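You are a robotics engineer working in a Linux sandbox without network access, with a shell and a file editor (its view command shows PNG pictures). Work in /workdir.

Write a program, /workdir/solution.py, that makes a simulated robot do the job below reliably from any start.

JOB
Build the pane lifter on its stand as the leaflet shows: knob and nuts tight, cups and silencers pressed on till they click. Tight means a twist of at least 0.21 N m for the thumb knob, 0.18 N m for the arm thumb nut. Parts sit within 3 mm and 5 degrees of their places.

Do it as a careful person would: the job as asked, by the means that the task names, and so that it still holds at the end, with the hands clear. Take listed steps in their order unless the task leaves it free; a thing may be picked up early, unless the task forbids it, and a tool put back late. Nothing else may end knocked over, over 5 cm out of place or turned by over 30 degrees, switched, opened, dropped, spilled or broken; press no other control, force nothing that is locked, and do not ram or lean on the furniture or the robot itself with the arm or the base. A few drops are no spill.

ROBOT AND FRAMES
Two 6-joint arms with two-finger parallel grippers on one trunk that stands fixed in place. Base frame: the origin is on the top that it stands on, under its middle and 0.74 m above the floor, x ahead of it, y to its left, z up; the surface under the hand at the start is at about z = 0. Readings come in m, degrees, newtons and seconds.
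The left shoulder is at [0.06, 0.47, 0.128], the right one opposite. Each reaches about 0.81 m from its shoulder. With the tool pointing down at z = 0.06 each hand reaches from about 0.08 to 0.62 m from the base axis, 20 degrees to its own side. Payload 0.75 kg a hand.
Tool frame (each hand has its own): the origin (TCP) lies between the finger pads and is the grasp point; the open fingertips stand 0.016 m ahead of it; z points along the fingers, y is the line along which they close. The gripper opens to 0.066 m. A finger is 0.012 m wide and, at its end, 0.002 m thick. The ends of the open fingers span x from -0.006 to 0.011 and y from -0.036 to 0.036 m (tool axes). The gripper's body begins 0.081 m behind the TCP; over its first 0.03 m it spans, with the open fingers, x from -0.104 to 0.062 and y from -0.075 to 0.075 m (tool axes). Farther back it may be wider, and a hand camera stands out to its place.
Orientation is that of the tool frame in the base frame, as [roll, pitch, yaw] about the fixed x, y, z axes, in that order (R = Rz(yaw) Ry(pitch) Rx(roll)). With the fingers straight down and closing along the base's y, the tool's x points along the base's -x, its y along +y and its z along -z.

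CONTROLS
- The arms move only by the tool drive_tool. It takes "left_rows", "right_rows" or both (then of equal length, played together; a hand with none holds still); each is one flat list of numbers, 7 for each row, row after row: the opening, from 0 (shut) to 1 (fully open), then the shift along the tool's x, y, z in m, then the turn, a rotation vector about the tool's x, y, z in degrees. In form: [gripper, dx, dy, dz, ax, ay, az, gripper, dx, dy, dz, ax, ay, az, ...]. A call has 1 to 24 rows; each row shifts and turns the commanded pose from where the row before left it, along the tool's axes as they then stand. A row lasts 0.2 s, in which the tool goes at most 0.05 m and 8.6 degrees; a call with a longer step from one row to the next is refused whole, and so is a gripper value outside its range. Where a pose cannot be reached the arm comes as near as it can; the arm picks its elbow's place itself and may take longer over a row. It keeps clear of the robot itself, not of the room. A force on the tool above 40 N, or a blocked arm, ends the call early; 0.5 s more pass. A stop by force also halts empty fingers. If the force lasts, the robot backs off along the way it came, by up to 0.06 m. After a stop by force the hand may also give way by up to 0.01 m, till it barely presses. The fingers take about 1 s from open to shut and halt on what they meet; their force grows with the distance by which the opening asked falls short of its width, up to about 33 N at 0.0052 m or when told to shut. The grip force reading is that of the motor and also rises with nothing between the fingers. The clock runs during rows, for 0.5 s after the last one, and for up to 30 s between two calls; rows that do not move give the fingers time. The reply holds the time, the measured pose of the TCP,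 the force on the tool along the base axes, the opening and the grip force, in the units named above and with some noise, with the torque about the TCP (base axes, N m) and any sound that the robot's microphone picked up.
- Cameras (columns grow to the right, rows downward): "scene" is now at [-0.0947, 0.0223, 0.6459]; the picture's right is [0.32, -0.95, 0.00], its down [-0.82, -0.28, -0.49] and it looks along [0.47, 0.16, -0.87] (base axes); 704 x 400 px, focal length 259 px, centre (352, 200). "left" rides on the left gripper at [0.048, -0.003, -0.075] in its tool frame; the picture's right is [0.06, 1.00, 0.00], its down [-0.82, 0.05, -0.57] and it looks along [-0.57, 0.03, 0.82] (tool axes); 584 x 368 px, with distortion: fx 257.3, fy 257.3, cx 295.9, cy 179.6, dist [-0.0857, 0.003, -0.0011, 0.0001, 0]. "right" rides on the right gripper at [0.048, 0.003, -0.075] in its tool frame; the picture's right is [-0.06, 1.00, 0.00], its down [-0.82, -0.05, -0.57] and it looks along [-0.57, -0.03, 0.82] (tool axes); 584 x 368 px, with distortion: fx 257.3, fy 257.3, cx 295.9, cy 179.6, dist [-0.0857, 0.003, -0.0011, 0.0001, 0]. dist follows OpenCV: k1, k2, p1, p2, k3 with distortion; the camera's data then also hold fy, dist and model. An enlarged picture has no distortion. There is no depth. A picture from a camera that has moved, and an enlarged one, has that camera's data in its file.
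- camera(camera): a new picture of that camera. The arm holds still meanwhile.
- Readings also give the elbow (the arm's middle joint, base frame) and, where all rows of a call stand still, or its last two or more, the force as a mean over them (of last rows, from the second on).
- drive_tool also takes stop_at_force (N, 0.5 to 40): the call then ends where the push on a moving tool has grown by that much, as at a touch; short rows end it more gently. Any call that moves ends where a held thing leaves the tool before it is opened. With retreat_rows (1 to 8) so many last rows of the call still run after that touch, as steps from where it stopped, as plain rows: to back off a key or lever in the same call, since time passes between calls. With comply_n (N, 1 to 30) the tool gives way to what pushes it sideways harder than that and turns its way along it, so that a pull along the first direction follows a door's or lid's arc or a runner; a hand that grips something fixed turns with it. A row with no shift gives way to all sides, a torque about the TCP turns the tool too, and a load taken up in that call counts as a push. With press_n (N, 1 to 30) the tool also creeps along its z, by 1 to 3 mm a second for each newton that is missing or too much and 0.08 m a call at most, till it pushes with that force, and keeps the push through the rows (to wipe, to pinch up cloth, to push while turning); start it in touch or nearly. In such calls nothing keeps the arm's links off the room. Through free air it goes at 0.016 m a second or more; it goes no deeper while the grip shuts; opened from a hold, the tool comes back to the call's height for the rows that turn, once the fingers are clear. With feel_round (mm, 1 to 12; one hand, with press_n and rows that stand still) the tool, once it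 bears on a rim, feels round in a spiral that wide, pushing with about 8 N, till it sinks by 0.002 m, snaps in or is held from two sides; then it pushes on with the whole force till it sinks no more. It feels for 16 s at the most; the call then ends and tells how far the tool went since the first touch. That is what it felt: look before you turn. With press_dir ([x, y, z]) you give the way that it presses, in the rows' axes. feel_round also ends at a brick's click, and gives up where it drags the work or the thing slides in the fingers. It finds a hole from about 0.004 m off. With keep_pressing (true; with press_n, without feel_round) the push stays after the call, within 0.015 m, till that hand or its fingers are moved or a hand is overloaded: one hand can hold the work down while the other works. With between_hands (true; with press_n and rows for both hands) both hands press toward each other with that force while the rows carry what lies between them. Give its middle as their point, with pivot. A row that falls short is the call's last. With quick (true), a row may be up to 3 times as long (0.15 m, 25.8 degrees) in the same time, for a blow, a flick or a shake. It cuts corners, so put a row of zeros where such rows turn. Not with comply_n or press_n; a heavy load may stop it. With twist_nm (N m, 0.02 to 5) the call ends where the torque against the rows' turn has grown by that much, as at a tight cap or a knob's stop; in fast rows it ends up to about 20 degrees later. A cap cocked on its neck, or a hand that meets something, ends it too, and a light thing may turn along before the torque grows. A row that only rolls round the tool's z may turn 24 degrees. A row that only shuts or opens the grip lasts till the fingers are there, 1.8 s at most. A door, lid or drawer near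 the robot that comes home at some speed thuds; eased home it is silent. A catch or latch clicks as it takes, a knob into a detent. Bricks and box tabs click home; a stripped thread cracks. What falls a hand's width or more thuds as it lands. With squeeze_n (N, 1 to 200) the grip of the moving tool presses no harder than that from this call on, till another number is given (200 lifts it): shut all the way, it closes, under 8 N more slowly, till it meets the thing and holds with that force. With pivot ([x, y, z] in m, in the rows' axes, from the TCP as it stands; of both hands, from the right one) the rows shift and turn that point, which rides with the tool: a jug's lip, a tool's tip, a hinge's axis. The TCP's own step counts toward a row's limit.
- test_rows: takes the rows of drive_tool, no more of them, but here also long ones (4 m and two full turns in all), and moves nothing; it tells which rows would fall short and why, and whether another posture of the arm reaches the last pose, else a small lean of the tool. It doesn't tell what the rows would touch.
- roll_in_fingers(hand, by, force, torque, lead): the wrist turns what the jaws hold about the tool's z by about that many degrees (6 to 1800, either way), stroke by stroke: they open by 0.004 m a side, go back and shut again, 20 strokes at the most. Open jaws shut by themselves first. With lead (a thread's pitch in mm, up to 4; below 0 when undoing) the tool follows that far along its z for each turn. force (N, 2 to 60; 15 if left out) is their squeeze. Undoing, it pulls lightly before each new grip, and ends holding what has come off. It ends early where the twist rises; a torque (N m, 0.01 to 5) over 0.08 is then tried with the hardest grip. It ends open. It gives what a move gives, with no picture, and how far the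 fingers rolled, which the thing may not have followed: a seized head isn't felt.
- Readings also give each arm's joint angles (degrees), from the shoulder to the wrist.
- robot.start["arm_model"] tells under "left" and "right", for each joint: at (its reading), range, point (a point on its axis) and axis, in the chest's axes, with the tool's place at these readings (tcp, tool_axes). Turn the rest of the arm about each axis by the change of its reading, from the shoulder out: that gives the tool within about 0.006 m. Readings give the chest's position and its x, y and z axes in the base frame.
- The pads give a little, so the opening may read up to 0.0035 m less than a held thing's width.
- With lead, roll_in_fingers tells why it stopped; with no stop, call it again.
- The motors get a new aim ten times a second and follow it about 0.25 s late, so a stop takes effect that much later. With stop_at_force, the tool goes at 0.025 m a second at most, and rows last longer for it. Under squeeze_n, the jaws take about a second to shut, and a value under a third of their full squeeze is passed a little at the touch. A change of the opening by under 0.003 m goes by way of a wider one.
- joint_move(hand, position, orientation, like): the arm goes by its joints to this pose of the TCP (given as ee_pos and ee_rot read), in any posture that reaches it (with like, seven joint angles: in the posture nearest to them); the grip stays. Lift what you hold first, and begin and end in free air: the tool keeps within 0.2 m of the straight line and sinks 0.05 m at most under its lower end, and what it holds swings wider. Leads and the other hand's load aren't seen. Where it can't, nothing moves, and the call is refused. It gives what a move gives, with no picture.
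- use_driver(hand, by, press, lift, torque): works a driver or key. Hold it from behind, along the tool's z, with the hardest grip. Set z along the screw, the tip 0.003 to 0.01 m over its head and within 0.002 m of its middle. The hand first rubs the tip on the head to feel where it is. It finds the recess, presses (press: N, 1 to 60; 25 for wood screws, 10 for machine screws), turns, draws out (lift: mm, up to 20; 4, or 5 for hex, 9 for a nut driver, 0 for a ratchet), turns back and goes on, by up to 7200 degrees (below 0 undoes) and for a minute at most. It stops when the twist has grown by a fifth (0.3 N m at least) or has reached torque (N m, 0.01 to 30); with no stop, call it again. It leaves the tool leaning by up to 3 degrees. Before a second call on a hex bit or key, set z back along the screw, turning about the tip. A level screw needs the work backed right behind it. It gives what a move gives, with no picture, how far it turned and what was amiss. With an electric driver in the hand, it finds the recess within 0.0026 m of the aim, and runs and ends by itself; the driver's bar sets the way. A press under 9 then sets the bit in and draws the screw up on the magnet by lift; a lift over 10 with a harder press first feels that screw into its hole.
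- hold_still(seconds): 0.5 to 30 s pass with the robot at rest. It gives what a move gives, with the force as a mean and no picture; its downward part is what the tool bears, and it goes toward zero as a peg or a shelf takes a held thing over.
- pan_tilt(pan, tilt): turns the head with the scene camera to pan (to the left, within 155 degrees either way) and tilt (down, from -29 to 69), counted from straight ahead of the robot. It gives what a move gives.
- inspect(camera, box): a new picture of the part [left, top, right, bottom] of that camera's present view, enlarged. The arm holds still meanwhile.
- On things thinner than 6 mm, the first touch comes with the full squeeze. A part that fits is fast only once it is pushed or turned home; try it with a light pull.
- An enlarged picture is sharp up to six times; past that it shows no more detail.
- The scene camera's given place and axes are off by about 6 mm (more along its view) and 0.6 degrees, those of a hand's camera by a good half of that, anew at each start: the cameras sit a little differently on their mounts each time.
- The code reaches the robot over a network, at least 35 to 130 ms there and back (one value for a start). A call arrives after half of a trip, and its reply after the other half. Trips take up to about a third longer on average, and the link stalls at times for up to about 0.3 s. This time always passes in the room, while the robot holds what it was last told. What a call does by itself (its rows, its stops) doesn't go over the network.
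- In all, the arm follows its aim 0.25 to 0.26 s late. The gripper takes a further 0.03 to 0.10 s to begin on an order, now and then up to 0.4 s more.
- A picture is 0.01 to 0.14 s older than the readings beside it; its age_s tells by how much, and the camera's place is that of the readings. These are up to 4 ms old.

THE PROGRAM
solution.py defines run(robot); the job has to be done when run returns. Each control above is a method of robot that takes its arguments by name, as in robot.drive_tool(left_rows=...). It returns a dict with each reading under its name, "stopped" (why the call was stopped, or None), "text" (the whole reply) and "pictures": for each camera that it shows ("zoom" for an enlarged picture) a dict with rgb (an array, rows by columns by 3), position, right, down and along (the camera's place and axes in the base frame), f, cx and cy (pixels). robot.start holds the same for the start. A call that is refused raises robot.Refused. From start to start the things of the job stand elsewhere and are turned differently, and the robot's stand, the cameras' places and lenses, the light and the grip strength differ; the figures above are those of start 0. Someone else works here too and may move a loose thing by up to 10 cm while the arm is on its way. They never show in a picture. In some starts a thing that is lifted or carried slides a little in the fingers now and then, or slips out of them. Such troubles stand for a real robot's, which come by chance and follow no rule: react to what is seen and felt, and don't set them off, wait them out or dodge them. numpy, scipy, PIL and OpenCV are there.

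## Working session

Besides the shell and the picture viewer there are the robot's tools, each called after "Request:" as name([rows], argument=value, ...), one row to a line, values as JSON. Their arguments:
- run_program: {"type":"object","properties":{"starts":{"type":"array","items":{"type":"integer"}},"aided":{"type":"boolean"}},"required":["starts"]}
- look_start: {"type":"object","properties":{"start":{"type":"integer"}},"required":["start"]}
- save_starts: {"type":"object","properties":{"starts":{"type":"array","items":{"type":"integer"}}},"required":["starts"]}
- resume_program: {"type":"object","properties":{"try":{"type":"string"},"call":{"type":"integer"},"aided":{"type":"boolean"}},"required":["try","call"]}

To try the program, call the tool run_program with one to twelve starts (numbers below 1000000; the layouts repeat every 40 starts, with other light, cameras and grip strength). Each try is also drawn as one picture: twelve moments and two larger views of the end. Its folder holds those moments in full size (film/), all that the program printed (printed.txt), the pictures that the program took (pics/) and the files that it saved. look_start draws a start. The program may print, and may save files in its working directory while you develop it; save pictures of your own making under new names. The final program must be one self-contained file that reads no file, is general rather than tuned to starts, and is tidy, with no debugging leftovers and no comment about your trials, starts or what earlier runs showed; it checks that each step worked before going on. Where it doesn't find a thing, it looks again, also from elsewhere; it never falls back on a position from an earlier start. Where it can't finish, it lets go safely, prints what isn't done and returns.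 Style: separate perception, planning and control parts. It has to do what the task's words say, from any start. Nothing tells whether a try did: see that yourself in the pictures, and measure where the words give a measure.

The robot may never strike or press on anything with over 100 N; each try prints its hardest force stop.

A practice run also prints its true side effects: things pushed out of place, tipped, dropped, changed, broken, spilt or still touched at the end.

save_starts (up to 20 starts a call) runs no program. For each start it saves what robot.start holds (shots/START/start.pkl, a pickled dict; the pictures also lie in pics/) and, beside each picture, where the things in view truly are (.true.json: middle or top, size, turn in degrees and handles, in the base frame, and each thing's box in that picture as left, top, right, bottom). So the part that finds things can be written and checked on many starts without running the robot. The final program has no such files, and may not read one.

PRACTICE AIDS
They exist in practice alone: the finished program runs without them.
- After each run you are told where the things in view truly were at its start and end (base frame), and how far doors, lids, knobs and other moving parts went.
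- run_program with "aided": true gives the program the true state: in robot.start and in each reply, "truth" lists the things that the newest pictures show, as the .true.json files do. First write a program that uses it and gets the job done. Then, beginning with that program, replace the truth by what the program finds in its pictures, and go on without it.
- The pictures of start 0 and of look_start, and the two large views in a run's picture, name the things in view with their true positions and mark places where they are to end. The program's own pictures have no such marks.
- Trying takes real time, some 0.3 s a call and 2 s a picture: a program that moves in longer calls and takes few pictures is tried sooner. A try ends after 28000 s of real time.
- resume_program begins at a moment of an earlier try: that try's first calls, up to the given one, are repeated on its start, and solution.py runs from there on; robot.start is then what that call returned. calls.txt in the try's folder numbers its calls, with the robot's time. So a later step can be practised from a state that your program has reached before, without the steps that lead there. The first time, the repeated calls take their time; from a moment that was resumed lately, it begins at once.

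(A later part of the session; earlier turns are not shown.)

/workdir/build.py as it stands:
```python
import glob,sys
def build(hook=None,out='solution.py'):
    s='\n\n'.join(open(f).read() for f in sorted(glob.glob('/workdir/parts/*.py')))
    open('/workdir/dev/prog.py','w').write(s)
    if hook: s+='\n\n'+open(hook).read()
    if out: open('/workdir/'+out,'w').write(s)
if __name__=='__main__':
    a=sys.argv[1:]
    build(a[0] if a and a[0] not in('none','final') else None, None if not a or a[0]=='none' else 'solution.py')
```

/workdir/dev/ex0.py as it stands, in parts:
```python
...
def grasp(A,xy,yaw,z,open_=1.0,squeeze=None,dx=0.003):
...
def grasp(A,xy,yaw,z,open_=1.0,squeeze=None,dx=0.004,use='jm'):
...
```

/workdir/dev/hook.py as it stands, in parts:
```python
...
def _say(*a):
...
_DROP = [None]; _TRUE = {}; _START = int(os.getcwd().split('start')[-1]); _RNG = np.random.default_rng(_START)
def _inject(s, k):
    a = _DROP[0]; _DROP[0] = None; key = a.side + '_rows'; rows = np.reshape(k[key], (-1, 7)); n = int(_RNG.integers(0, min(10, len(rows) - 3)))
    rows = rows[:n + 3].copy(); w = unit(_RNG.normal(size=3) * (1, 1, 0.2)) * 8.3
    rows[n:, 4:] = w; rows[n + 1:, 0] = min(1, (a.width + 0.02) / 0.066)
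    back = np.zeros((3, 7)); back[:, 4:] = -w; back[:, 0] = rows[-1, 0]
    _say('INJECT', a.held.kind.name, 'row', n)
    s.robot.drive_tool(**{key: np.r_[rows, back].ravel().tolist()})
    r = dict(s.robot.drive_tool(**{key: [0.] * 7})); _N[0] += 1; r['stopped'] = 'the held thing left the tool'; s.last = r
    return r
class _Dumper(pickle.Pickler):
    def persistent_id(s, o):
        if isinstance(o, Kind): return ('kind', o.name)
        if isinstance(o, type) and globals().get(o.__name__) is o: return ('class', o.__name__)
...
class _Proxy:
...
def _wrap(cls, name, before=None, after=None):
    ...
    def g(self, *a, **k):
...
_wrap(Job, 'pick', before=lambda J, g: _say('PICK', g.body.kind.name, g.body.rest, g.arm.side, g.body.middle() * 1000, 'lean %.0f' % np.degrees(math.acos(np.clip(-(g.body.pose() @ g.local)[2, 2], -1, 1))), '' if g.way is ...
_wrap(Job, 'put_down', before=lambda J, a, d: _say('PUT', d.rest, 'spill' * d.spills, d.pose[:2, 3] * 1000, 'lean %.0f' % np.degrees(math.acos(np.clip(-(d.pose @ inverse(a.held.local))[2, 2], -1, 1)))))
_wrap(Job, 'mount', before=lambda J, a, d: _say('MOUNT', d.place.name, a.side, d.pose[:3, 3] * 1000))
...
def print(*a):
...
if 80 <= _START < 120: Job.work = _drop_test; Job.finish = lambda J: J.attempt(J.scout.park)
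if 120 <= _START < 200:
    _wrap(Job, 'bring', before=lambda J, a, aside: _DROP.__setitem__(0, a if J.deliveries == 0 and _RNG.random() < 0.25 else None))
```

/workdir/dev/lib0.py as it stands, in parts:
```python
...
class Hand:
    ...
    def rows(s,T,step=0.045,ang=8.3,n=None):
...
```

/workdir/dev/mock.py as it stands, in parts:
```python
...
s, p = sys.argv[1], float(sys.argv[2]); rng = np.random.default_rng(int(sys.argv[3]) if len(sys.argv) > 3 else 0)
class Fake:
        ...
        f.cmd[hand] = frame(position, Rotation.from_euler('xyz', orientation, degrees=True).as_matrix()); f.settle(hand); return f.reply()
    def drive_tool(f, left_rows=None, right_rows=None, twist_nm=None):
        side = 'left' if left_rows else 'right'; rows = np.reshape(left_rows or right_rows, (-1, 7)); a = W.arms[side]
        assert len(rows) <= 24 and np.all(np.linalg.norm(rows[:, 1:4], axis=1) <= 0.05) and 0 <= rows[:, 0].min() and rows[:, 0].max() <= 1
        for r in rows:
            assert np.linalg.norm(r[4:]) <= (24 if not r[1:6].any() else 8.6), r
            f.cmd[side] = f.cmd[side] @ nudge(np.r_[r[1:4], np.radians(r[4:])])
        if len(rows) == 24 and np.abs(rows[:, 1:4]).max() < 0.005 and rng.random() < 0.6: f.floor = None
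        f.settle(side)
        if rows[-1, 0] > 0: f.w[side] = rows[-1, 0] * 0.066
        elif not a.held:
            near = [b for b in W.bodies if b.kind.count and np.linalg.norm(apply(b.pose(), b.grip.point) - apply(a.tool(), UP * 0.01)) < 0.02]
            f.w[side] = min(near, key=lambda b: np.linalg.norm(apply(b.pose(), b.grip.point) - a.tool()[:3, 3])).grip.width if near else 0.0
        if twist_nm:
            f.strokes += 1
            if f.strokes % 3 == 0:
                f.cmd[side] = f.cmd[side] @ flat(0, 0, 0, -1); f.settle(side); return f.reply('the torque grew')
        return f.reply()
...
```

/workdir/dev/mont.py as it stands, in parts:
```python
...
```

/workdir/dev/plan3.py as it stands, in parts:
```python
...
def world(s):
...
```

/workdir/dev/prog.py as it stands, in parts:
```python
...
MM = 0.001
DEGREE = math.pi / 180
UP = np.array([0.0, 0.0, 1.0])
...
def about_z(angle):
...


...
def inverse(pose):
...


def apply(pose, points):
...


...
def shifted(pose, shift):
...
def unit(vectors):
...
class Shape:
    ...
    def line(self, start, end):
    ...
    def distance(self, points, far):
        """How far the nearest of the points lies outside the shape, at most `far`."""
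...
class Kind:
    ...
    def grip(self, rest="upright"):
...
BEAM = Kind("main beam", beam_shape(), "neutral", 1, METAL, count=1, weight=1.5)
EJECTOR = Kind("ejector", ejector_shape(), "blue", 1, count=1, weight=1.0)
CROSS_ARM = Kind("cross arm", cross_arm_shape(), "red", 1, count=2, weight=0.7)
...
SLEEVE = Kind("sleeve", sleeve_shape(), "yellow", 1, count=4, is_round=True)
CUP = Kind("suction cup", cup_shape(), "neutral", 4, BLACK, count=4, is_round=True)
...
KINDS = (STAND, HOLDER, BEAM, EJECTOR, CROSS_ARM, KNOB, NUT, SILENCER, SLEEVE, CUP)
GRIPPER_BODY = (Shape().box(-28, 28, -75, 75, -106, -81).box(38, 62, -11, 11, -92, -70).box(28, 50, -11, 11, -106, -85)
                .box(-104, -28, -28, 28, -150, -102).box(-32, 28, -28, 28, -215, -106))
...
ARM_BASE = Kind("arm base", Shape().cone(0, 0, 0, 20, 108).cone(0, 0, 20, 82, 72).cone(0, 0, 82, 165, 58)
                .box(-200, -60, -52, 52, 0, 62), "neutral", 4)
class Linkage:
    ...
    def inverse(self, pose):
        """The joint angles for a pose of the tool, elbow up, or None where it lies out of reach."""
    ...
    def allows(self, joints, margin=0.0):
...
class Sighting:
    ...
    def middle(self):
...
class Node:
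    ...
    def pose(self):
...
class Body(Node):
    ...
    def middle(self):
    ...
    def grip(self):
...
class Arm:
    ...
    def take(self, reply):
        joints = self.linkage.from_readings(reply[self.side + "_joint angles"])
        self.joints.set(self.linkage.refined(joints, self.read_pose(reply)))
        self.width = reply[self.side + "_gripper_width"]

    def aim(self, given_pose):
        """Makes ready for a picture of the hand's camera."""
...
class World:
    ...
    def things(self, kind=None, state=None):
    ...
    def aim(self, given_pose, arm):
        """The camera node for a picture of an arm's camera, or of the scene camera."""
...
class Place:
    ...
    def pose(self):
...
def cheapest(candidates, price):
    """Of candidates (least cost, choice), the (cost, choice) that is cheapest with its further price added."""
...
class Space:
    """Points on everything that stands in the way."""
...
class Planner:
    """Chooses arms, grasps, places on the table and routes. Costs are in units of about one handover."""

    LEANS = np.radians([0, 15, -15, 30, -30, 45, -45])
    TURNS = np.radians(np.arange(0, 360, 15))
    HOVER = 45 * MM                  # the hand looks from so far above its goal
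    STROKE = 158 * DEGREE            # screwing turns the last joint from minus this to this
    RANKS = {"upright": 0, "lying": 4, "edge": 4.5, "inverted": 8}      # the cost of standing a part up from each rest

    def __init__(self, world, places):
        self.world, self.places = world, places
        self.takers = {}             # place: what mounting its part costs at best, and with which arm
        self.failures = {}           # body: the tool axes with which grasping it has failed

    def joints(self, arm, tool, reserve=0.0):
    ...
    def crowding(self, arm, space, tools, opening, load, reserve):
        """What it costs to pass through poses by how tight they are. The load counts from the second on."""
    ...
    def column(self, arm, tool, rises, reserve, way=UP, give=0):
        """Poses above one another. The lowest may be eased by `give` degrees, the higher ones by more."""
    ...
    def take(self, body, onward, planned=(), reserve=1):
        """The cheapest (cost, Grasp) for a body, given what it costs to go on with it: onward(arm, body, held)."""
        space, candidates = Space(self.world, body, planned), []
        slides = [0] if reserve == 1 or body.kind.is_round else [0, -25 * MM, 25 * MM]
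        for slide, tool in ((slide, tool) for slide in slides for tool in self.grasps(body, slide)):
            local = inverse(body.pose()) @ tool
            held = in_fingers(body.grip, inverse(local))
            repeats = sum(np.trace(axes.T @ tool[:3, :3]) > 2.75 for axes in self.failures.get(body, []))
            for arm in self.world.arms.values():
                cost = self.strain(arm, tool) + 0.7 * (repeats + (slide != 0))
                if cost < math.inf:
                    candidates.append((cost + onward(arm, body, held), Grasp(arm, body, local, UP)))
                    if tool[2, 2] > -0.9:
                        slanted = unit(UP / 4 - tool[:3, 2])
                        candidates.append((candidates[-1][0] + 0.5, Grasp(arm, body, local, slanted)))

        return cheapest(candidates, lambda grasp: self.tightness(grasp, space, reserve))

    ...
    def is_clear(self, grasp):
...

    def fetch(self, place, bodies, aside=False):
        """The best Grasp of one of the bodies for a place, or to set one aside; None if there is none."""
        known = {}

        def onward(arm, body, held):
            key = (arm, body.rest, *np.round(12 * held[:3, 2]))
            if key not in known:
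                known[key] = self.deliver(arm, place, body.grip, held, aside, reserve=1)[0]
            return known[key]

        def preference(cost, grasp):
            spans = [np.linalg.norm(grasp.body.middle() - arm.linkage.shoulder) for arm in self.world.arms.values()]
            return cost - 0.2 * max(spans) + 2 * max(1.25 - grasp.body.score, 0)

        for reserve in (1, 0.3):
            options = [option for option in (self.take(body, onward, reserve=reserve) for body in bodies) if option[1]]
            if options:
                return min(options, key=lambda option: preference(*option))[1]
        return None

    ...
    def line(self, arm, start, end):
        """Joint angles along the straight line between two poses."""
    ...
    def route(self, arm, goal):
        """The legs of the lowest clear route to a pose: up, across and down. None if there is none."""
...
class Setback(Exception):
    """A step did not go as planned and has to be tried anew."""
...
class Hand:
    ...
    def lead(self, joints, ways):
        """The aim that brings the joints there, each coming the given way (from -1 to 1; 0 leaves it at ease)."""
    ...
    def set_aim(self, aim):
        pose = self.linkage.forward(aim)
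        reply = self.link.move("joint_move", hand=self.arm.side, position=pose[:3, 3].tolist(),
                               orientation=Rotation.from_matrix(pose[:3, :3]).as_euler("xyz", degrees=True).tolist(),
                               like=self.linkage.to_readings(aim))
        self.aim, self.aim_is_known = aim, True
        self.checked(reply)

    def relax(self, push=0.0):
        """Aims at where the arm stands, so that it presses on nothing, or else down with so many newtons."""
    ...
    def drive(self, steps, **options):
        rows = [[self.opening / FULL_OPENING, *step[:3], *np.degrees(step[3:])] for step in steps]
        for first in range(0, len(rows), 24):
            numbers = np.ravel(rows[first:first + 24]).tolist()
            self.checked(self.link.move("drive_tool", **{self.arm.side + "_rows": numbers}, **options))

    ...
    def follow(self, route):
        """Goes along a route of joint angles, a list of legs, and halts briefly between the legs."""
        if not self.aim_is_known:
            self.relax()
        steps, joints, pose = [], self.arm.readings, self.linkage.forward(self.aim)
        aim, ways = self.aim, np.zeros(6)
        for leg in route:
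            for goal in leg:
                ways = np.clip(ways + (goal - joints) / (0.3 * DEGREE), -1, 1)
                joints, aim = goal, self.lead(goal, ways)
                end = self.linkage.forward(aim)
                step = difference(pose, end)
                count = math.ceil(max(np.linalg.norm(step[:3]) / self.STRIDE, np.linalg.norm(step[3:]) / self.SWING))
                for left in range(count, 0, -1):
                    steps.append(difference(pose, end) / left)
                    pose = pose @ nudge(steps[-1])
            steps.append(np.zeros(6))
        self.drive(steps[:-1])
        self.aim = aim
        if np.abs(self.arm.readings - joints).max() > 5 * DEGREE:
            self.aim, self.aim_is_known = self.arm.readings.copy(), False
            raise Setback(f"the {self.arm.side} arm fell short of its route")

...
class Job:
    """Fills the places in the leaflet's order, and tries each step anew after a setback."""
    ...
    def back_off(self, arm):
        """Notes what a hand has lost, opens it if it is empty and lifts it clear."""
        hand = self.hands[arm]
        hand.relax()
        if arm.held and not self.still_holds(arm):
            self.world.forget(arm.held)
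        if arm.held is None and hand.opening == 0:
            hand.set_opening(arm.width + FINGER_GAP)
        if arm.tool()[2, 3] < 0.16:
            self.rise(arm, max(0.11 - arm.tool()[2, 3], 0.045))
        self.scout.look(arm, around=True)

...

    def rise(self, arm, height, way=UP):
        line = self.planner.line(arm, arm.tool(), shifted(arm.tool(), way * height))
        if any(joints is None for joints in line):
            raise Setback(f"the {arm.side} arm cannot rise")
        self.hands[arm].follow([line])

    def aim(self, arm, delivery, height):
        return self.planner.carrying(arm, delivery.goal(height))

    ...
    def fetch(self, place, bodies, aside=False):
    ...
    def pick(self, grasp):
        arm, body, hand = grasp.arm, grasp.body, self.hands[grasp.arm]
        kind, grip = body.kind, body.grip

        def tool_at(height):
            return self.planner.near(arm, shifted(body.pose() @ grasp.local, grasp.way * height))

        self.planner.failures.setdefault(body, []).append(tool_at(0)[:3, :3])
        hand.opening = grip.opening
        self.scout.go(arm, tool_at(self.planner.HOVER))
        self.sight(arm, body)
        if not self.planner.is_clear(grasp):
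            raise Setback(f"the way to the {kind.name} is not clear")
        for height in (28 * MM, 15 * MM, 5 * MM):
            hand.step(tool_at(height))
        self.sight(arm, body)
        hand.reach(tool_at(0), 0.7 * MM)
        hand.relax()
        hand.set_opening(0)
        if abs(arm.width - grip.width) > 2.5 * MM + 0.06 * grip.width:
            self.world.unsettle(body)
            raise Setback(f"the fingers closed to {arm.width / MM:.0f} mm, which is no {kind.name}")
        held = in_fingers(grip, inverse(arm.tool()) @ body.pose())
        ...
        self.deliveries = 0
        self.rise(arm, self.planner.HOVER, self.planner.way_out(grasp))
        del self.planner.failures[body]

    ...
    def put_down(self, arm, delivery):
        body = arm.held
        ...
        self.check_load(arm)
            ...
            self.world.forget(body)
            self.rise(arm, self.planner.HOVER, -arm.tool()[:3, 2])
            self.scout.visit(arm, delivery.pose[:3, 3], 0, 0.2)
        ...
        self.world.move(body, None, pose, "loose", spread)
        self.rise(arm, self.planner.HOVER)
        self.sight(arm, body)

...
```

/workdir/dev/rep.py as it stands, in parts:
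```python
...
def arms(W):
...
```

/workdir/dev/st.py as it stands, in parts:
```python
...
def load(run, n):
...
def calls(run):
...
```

```bash
cd /workdir/dev; cat crop.py | head -8; R=../runs/041_start27/ov; OMP_NUM_THREADS=1 python3 crop.py 2 1.6 60 0 520 260 $R/1066.jpg $R/1080.jpg $R/1090.jpg $R/1101.jpg
```

```text
import sys; sys.path.insert(0,'/workdir/dev')
from PIL import Image
import numpy as np
from mont import mont
# crop.py cols scale x0 y0 x1 y1 files
c=int(sys.argv[1]); s=float(sys.argv[2]); b=tuple(map(int,sys.argv[3:7])); fs=sys.argv[7:]
mont([np.array(Image.open(f).convert('RGB').crop(b)) for f in fs],c,'/tmp/m.png',s,['/'.join(f.split('/')[-3::2]) for f in fs])
```

View /tmp/m.png

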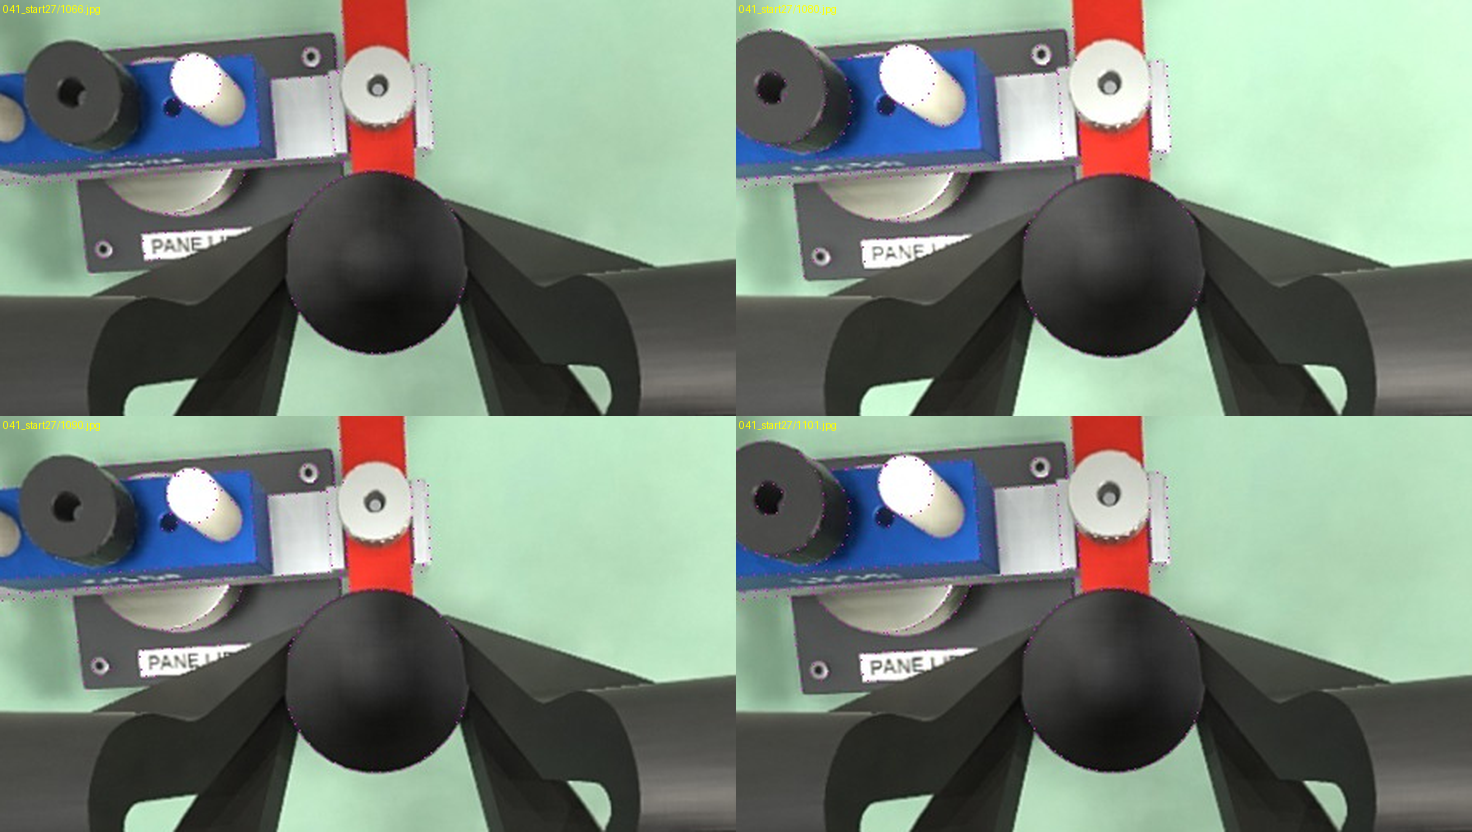

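```bash
cd /workdir/dev; grep -n "fell short" ../runs/041_start122/log.txt | head -3; grep -c "fell short" ../runs/041_start122/log.txt; N=$(grep "fell short" ../runs/041_start122/log.txt | head -1 | awk '{print substr($2,2)}'); ./lg 041_start122 $((N-12)) $((N+8)) 150; cat > /tmp/a.py <<EOF
from st import *
C = calls('041_start122')
for c in C:
    if $N-4 <= c[0] <= $N+8 and c[1] in ('drive_tool','joint_move'):
        k=c[2]; side = 'left' if 'left_rows' in k or k.get('hand')=='left' else 'right'
        print(c[0], c[1], side, len(k.get(side+'_rows',[]))//7, np.round(k.get('like',[]),1), c[3][side+'_joint angles'], c[3][side+'_ee_pos'], c[3]['text'][:160].replace('\n',' | '))
EOF
cp /tmp/a.py a_tmp.py; OMP_NUM_THREADS=1 python3 a_tmp.py
```

```text
142:434s c271 ## Setback while backing off: the right arm fell short of its route
143:436s c273 ## A look was given up: the right arm fell short of its route
144:438s c275 ## A look was given up: the right arm fell short of its route
33
c259  look r F0.95 kno0.96 
c263  reach 1.0/2.4 1.0/2.5 1.0/2.5 1.0/2.5
c266 PUT upright  [140. -40.] lean 0
c267 INJECT thumb knob row 9
c268 ## Setback: the right arm was stopped: the held thing left the tool
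c269  forget thumb knob held [ 468.9 -152.7   87.7]
c271 ## Setback while backing off: the right arm fell short of its route
c273 ## A look was given up: the right arm fell short of its route
c275 ## A look was given up: the right arm fell short of its route
c277 ## A look was given up: the right arm fell short of its route
c279 STOP stopped in row 16 (right hand): the arm was blocked; the commanded pose is now the measured one
c279 ## No view from there: the right arm was stopped: stopped in row 16 (right hand): the arm was blocked; the commanded pose is now the measured one
269 joint_move right 0 [ 39.7  62.9   0.   12.2  -5.1 121.8 -13.2] [39.6, 63.7, 0.0, 12.2, -5.1, 122.2, -13.2] [0.4734, -0.1468, 0.0913] time: 431.4 | left_ee_pos: [0.3182, 0.4712, 0.3001] | left_ee_rot: [-179.6, 0.2, 180.0] | left_ft_force: [3.0, -0.9, 0.6] | left_ft_torque: [0.03, -0.1, 0.03] | left_grip
270 drive_tool right 1 [] [39.6, 63.8, 0.0, 12.1, -5.3, 122.2, -13.2] [0.4737, -0.1472, 0.0913] time: 432.4 | left_ee_pos: [0.3182, 0.4712, 0.3001] | left_ee_rot: [-179.6, 0.2, 180.0] | left_ft_force: [3.9, -0.7, 1.6] | left_mean force: [3.09, 0.02, 0.88] | left_ft_
271 drive_tool right 3 [] [39.7, 63.9, 0.0, 3.5, -5.8, 126.6, -13.8] [0.4738, -0.1482, 0.1288] time: 433.7 | left_ee_pos: [0.3181, 0.4712, 0.3001] | left_ee_rot: [-179.6, 0.2, 180.0] | left_ft_force: [3.7, -0.3, 0.9] | left_ft_torque: [0.06, -0.08, 0.01] | left_gri
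272 joint_move right 0 [ 39.7  62.5   0.    3.1  -5.8 126.7 -13.7] [39.7, 63.6, 0.0, 4.0, -5.9, 126.5, -13.8] [0.4738, -0.1486, 0.129] time: 434.9 | left_ee_pos: [0.3181, 0.4712, 0.3002] | left_ee_rot: [-179.6, 0.2, 180.0] | left_ft_force: [2.4, 0.1, 1.5] | left_ft_torque: [0.01, -0.1, 0.01] | left_gripp
273 drive_tool right 16 [] [39.7, 63.6, 0.0, 4.2, -5.9, 126.4, -13.8] [0.4738, -0.1486, 0.129] time: 435.8 | left_ee_pos: [0.318, 0.4712, 0.3002] | left_ee_rot: [-179.6, 0.2, 180.0] | left_ft_force: [3.0, 0.4, 1.5] | left_ft_torque: [0.06, -0.07, -0.01] | left_grip
274 joint_move right 0 [ 39.7  62.2   0.    3.7  -5.9 126.5 -13.8] [39.7, 63.4, 0.0, 4.5, -5.9, 126.2, -13.7] [0.474, -0.1485, 0.1289] time: 436.9 | left_ee_pos: [0.318, 0.4712, 0.3002] | left_ee_rot: [-179.6, 0.2, 180.0] | left_ft_force: [2.5, 0.8, 1.0] | left_ft_torque: [0.02, -0.05, 0.02] | left_gripp
275 drive_tool right 16 [] [39.7, 63.3, 0.0, 5.0, -5.9, 125.8, -13.7] [0.4743, -0.1481, 0.1275] time: 437.7 | left_ee_pos: [0.3179, 0.4712, 0.3002] | left_ee_rot: [-179.6, 0.2, 180.0] | left_ft_force: [2.3, -0.4, 1.0] | left_ft_torque: [0.03, -0.09, 0.04] | left_gri
276 joint_move right 0 [ 39.7  61.9   0.    4.6  -5.9 125.9 -13.7] [39.7, 63.6, 0.0, 3.9, -5.9, 126.5, -13.8] [0.4739, -0.1485, 0.1299] time: 438.8 | left_ee_pos: [0.3179, 0.4712, 0.3002] | left_ee_rot: [-179.6, 0.2, 180.0] | left_ft_force: [2.4, -0.9, 0.3] | left_ft_torque: [-0.01, -0.07, 0.04] | left_gr
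277 drive_tool right 17 [] [39.7, 63.2, 0.0, 5.5, -5.8, 125.6, -13.7] [0.4742, -0.1479, 0.1256] time: 439.7 | left_ee_pos: [0.3179, 0.4712, 0.3002] | left_ee_rot: [-179.6, 0.2, 180.0] | left_ft_force: [2.2, -0.5, 1.4] | left_ft_torque: [0.03, -0.07, 0.05] | left_gri
278 joint_move right 0 [ 39.7  61.9   0.    5.1  -5.8 125.7 -13.7] [39.7, 63.4, 0.0, 4.2, -5.8, 126.3, -13.7] [0.4738, -0.1483, 0.1301] time: 440.8 | left_ee_pos: [0.3178, 0.4713, 0.3003] | left_ee_rot: [-179.6, 0.2, 180.0] | left_ft_force: [2.1, 0.0, 0.4] | left_ft_torque: [0.01, -0.06, -0.02] | left_gri
279 drive_tool right 16 [] [5.9, 40.2, 0.0, 2.3, -4.2, 127.0, -5.2] [0.5365, -0.4326, 0.3439] time: 445.2 | left_ee_pos: [0.3177, 0.4713, 0.3003] | left_ee_rot: [-179.6, 0.2, 180.0] | left_ft_force: [0.2, 0.7, 0.1] | left_mean force: [1.74, -0.34, 0.64] | left_ft_
```

```bash
cd /workdir/dev; grep "##" ../runs/041_start128/log.txt | tail -5 | cut -c1-120; ls ../runs/041_start128/st | tail -3; N=$(ls ../runs/041_start128/st | tail -4 | head -1 | cut -c1-4 | sed 's/^0*//'); OMP_NUM_THREADS=1 python3 t5.py 041_start128 $N nut
```

```text
1367s c835 ## Setback: there is no way to take a thumb nut
1374s c837 ## Setback: there is no way to take a thumb nut
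1380s c839 ## Setback: there is no way to take a thumb nut
1386s c841 ## Stopping: the right thumb nut would not go on
1394s c843 ## Not done: right thumb nut, left silencer, right silencer, far left sleeve, near left sleeve, far right sle
0839.pkl
0841.pkl
0843.pkl
[348.6 174.7  11.3] upright 157.40766172218758 [-0.  0.  1.]
Counter({'strain': 147, 'reach': 25})
(-3, 'left', 0, 30, {'f': 2, 'b': -3, 'z': 57, 'rob': 30, 'wr': 359, 'load': -3})
(-3, 'left', 0, 30, {'f': 1, 'b': -3, 'z': 57, 'rob': 30, 'wr': 340, 'load': -3})
(-3, 'left', 0, 30, {'f': -1, 'b': -3, 'z': 57, 'rob': 30, 'wr': 317, 'load': -3})
(-3, 'left', 0, 30, {'f': -2, 'b': -1, 'z': 52, 'rob': 30, 'wr': 370, 'load': -3})
inf
```

View /tmp/m.png

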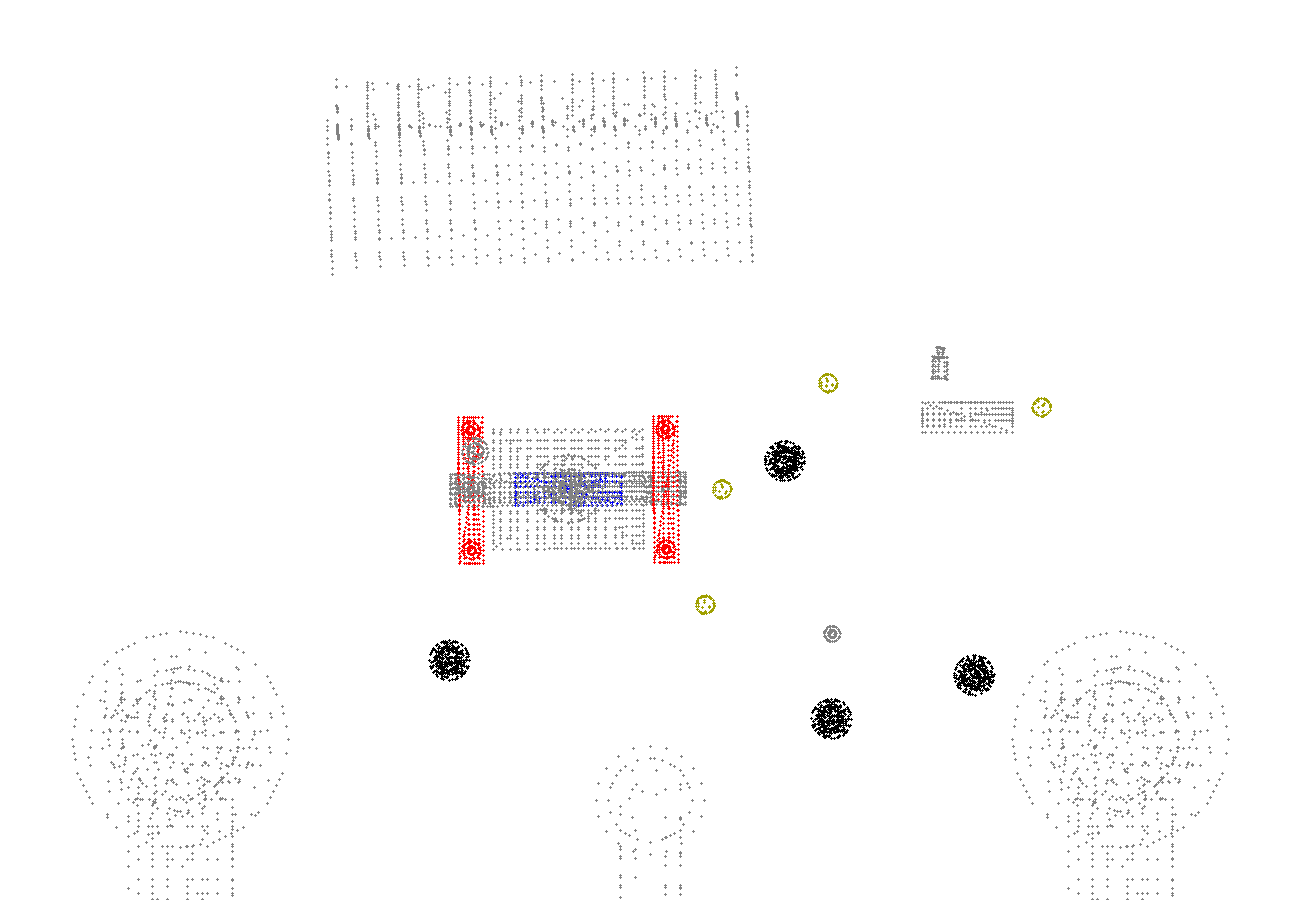

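```bash
cd /workdir/dev; cat sub.py; cat > e42.py <<'EOF'
from sub import *
P='/workdir/parts/e_plan.py'; J='/workdir/parts/g_job.py'; C='/workdir/parts/f_control.py'
s=open(P).read()
a=s.index("        return cheapest(candidates, lambda grasp: self.tightness(grasp, space, reserve))")
b=s.index("    def fetch(self, place, bodies, aside=False):")
s=s[:a]+'''        return cheapest(candidates, lambda grasp: self.tightness(grasp, space, reserve)[0])

    def tightness(self, grasp, space, reserve):
        """What a grasp costs by how little room there is on the way down and up, and the sidestep that it needs."""
        arm, body, held = grasp.arm, grasp.body, inverse(grasp.local)
        if GRIPPER_BODY.distance(apply(held, body.kind.skin), Space.FAR) < 6 * MM:
            return math.inf, None
        tool, rises = body.pose() @ grasp.local, (0, 0.012, 0.028, self.HOVER, 0.07)
        is_on_pegs = body.pose()[2, 3] > 45 * MM

        def price(offset, heights, way, load=None if is_on_pegs else (body.kind, held)):
            tools = self.column(arm, shifted(tool, offset), heights, reserve, way, 1 - reserve)
            return self.crowding(arm, space, tools, body.grip.opening, load, reserve)

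        def sidestep_price(step):
            across = price(UP * self.SKIM, np.linspace(0, np.linalg.norm(step), 5), unit(step))
            return across if across == math.inf else max(across, price(UP * self.SKIM + step, rises, UP))

        straight = price(0, rises, grasp.way)
        if straight < math.inf or reserve == 1:
            return straight, None
        steps = [length * about_z(yaw)[:, 0] for length in (30 * MM, 60 * MM) for yaw in self.TURNS[::3]]
        down = price(0, rises, grasp.way, load=None)
        return cheapest([(down + 15 * np.linalg.norm(step), step) for step in steps], sidestep_price)

    def way_out(self, grasp):
        """The offsets by which to lift a part, clear of what hangs over it and of the arms' bases; None if none do."""
        cost, sidestep = self.tightness(grasp, Space(self.world, grasp.body), reserve=0)
        if cost == math.inf:
            return None
        if sidestep is not None:
            return [UP * self.SKIM, UP * self.SKIM + sidestep, UP * self.HOVER + sidestep]
        skin = apply(grasp.body.pose(), grasp.body.kind.skin)
        outward = np.vstack([skin - base.pose()[:3, 3] for base in self.world.things(ARM_BASE)]) * (1, 1, 0)
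        nearest = min(outward, key=np.linalg.norm)
        return [self.HOVER * (grasp.way + 0.35 * unit(nearest) * (np.linalg.norm(nearest) < 0.122))]

'''+s[b:]
s=s.replace('''    STROKE = 158 * DEGREE ''','''    SKIM = 7 * MM                    # a part is drawn out from under another so high above the table
    STROKE = 158 * DEGREE ''')
open(P,'w').write(s)
s=open(J).read()
a=s.index("    def rise(self, arm, height, way=UP):"); b=s.index("    def aim(self, arm, delivery, height):")
s=s[:a]+'''    def withdraw(self, arm, *offsets):
        """Takes a hand away in straight lines, by way of offsets from where it stands."""
        poses = [shifted(arm.tool(), offset) for offset in (0, *offsets)]
        legs = [self.planner.line(arm, start, end) for start, end in zip(poses, poses[1:])]
        if any(joints is None for leg in legs for joints in leg):
            raise Setback(f"the {arm.side} arm cannot rise")
        self.hands[arm].follow(legs)

'''+s[b:]
for x,y in (("self.rise(arm, max(0.11 - arm.tool()[2, 3], 0.045))","self.withdraw(arm, UP * max(0.11 - arm.tool()[2, 3], self.planner.HOVER))"),
 ("self.rise(arm, self.planner.HOVER, self.planner.way_out(grasp))","self.withdraw(arm, *way_out)"),
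 ("self.rise(arm, self.planner.HOVER, -arm.tool()[:3, 2])","self.withdraw(arm, -arm.tool()[:3, 2] * self.planner.HOVER)"),
 ("self.rise(arm, self.planner.HOVER)","self.withdraw(arm, UP * self.planner.HOVER)"),
 ("        if not self.planner.is_clear(grasp):\n","        way_out = self.planner.way_out(grasp)\n        if way_out is None:\n")):
    assert x in s, x
    s=s.replace(x,y)
open(J,'w').write(s)
s=open(C).read()
x='''            self.relax()
        steps, joints, pose'''
assert x in s
s=s.replace(x,'''            self.relax()
        if not self.linkage.allows(self.aim, 2 * DEGREE):            # rows cannot lead a joint off its end
            self.set_aim(self.lead(route[0][0], 0))
        steps, joints, pose''')
open(C,'w').write(s)
EOF
python3 e42.py; grep -n "rise(\|is_clear\|def shifted" -A1 ../parts/*.py *.py | grep -v "^prog.py\|^e[0-9]*.py" | head -20; python3 ../build.py none; python3 - <<'EOF'
import pickle
s=pickle.load(open('/workdir/shots/0/start.pkl','rb'))
print(s['arm_model']['left']['range'])
EOF
```

```text
def _p(p): return '/workdir/parts/'+p+('' if p.endswith('.py') else '.py')
def sub(p,*pairs):
    p=_p(p); s=open(p).read()
    for a,b in zip(pairs[::2],pairs[1::2]):
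        assert a in s,a
        s=s.replace(a,b)
    open(p,'w').write(s)
def between(p,a,b,new):
    p=_p(p); s=open(p).read(); i=s.index(a); j=s.index(b,i) if b else len(s)
    open(p,'w').write(s[:i]+new+s[j:])
../parts/a_geom.py:90:def shifted(pose, shift):
../parts/a_geom.py-91-    return frame(pose[:3, 3] + shift, pose[:3, :3])
--
--
--
--
--
--
--
--
--
--
--
--
--
--
--
--
--
--
[[-175.0, 175.0], [-104.0, 70.0], [0.0, 0.0], [2.0, 178.0], [-175.0, 175.0], [-105.0, 126.0], [-175.0, 175.0]]
```

```bash
cd /workdir/dev; cat > t7.py <<'EOF'
from st import *
import time
P = load(sys.argv[1], int(sys.argv[2])); kind = next(k for k in KINDS if sys.argv[3] in k.name)
print('crank', np.degrees(list(P.world.arms.values())[0].linkage.crank))
place = next(p for p in P.places if p.kind is kind and not p.is_done)
for b in P.world.things(kind,'loose'):
    t=time.time(); g = P.fetch(place, [b]); print(b.middle()*1000, b.rest, 't %.1f' % (time.time()-t))
    if g: print(g.arm.side, g.way, 'lean %.0f' % np.degrees(math.acos(-(b.pose() @ g.local)[2,2])), np.array(P.way_out(g))*1000)
EOF
export OMP_NUM_THREADS=1; python3 t7.py 041_start26 396 cross; python3 t7.py 041_start128 839 nut; ls ../runs/041_start124/st | tail -3; python3 t7.py 041_start124 $(ls ../runs/041_start124/st | tail -3 | head -1 | cut -c1-4 | sed 's/^0*//') sil
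```

```text
crank 11.239036484605114
[447.4 -84.1   5.8] upright t 2.3
right [0. 0. 1.] lean 0 [[ 0.  0.  7.]
 [30.  0.  7.]
 [30.  0. 45.]]
crank 11.234779607385583
[348.6 174.7  11.3] upright t 8.8
1124.pkl
1127.pkl
1128.pkl
crank 11.219078424950235
[ 267.9 -156.6    7.9] lying t 3.3
```

```bash
cd /workdir/dev; python3 - <<'EOF'
s=open('hook.py').read()
a=s.index("def _inject(s, k):"); b=s.index("class _Dumper")
s=s[:a]+'''def _inject(s, k):
    a = _DROP[0]; _DROP[0] = None; key = a.side + '_rows'; rows = np.reshape(k[key], (-1, 7)); n = int(_RNG.integers(0, len(rows) - 2))
    total = len(rows); rows = rows[:n + 3].copy(); rows[n:, 0] = min(1, (a.width + 0.02) / 0.066)
    _say('INJECT', a.held.kind.name, 'row', n, 'of', total); _COUNT[0] += 1
    s.robot.drive_tool(**{key: rows.ravel().tolist()})
    r = dict(s.robot.drive_tool(**{key: [0.] * 7})); _N[0] += 1; r['stopped'] = 'the held thing left the tool'; s.last = r
    return r
_COUNT = [0]
'''+s[b:]
a=s.index("if 120 <= _START < 200:")
s=s[:a]+'''if 120 <= _START < 200:
    _wrap(Job, 'bring', before=lambda J, a, aside: _DROP.__setitem__(0, a if J.deliveries == 0 and _COUNT[0] < 3 and _RNG.random() < {CROSS_ARM: 0.75, EJECTOR: 0.25, BEAM: 0.1}.get(a.held.kind, 0) else None))
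    _wrap(Job, 'pick', before=lambda J, g: _DROP.__setitem__(0, None))
    _fill = Job.fill
    Job.fill = lambda J, p: _fill(J, p) if p.kind not in (SLEEVE, CUP) and p.name != 'right silencer' else setattr(p, 'is_done', True)
'''
s=s.replace("_wrap(Job, 'put_down'","_wrap(Planner, 'way_out', after=lambda P, r, g: r is not None and len(r) > 1 and _say(' SIDESTEP', r[1] * 1000))\n_wrap(Job, 'put_down'",1)
open('hook.py','w').write(s)
EOF
sed -i 's/MEND|HEARD/MEND|SIDESTEP|HEARD/' ev; cd ..; python3 build.py dev/hook.py; cp -r parts parts_042; cd dev; OMP_NUM_THREADS=1 timeout 500 python3 mock.py 3 0.0 2>&1 | tail -5
```

```text
done main beam; done ejector; done thumb knob; done left cross arm; done right cross arm; done left thumb nut; done right thumb nut; done left silencer; done right silencer; done far left sleeve; done near left sleeve; done far right sleeve; done near right sleeve; done far left cup; done near left cup; done far right cup; done near right cup; The pane lifter is built.
60.69778633117676 697
```

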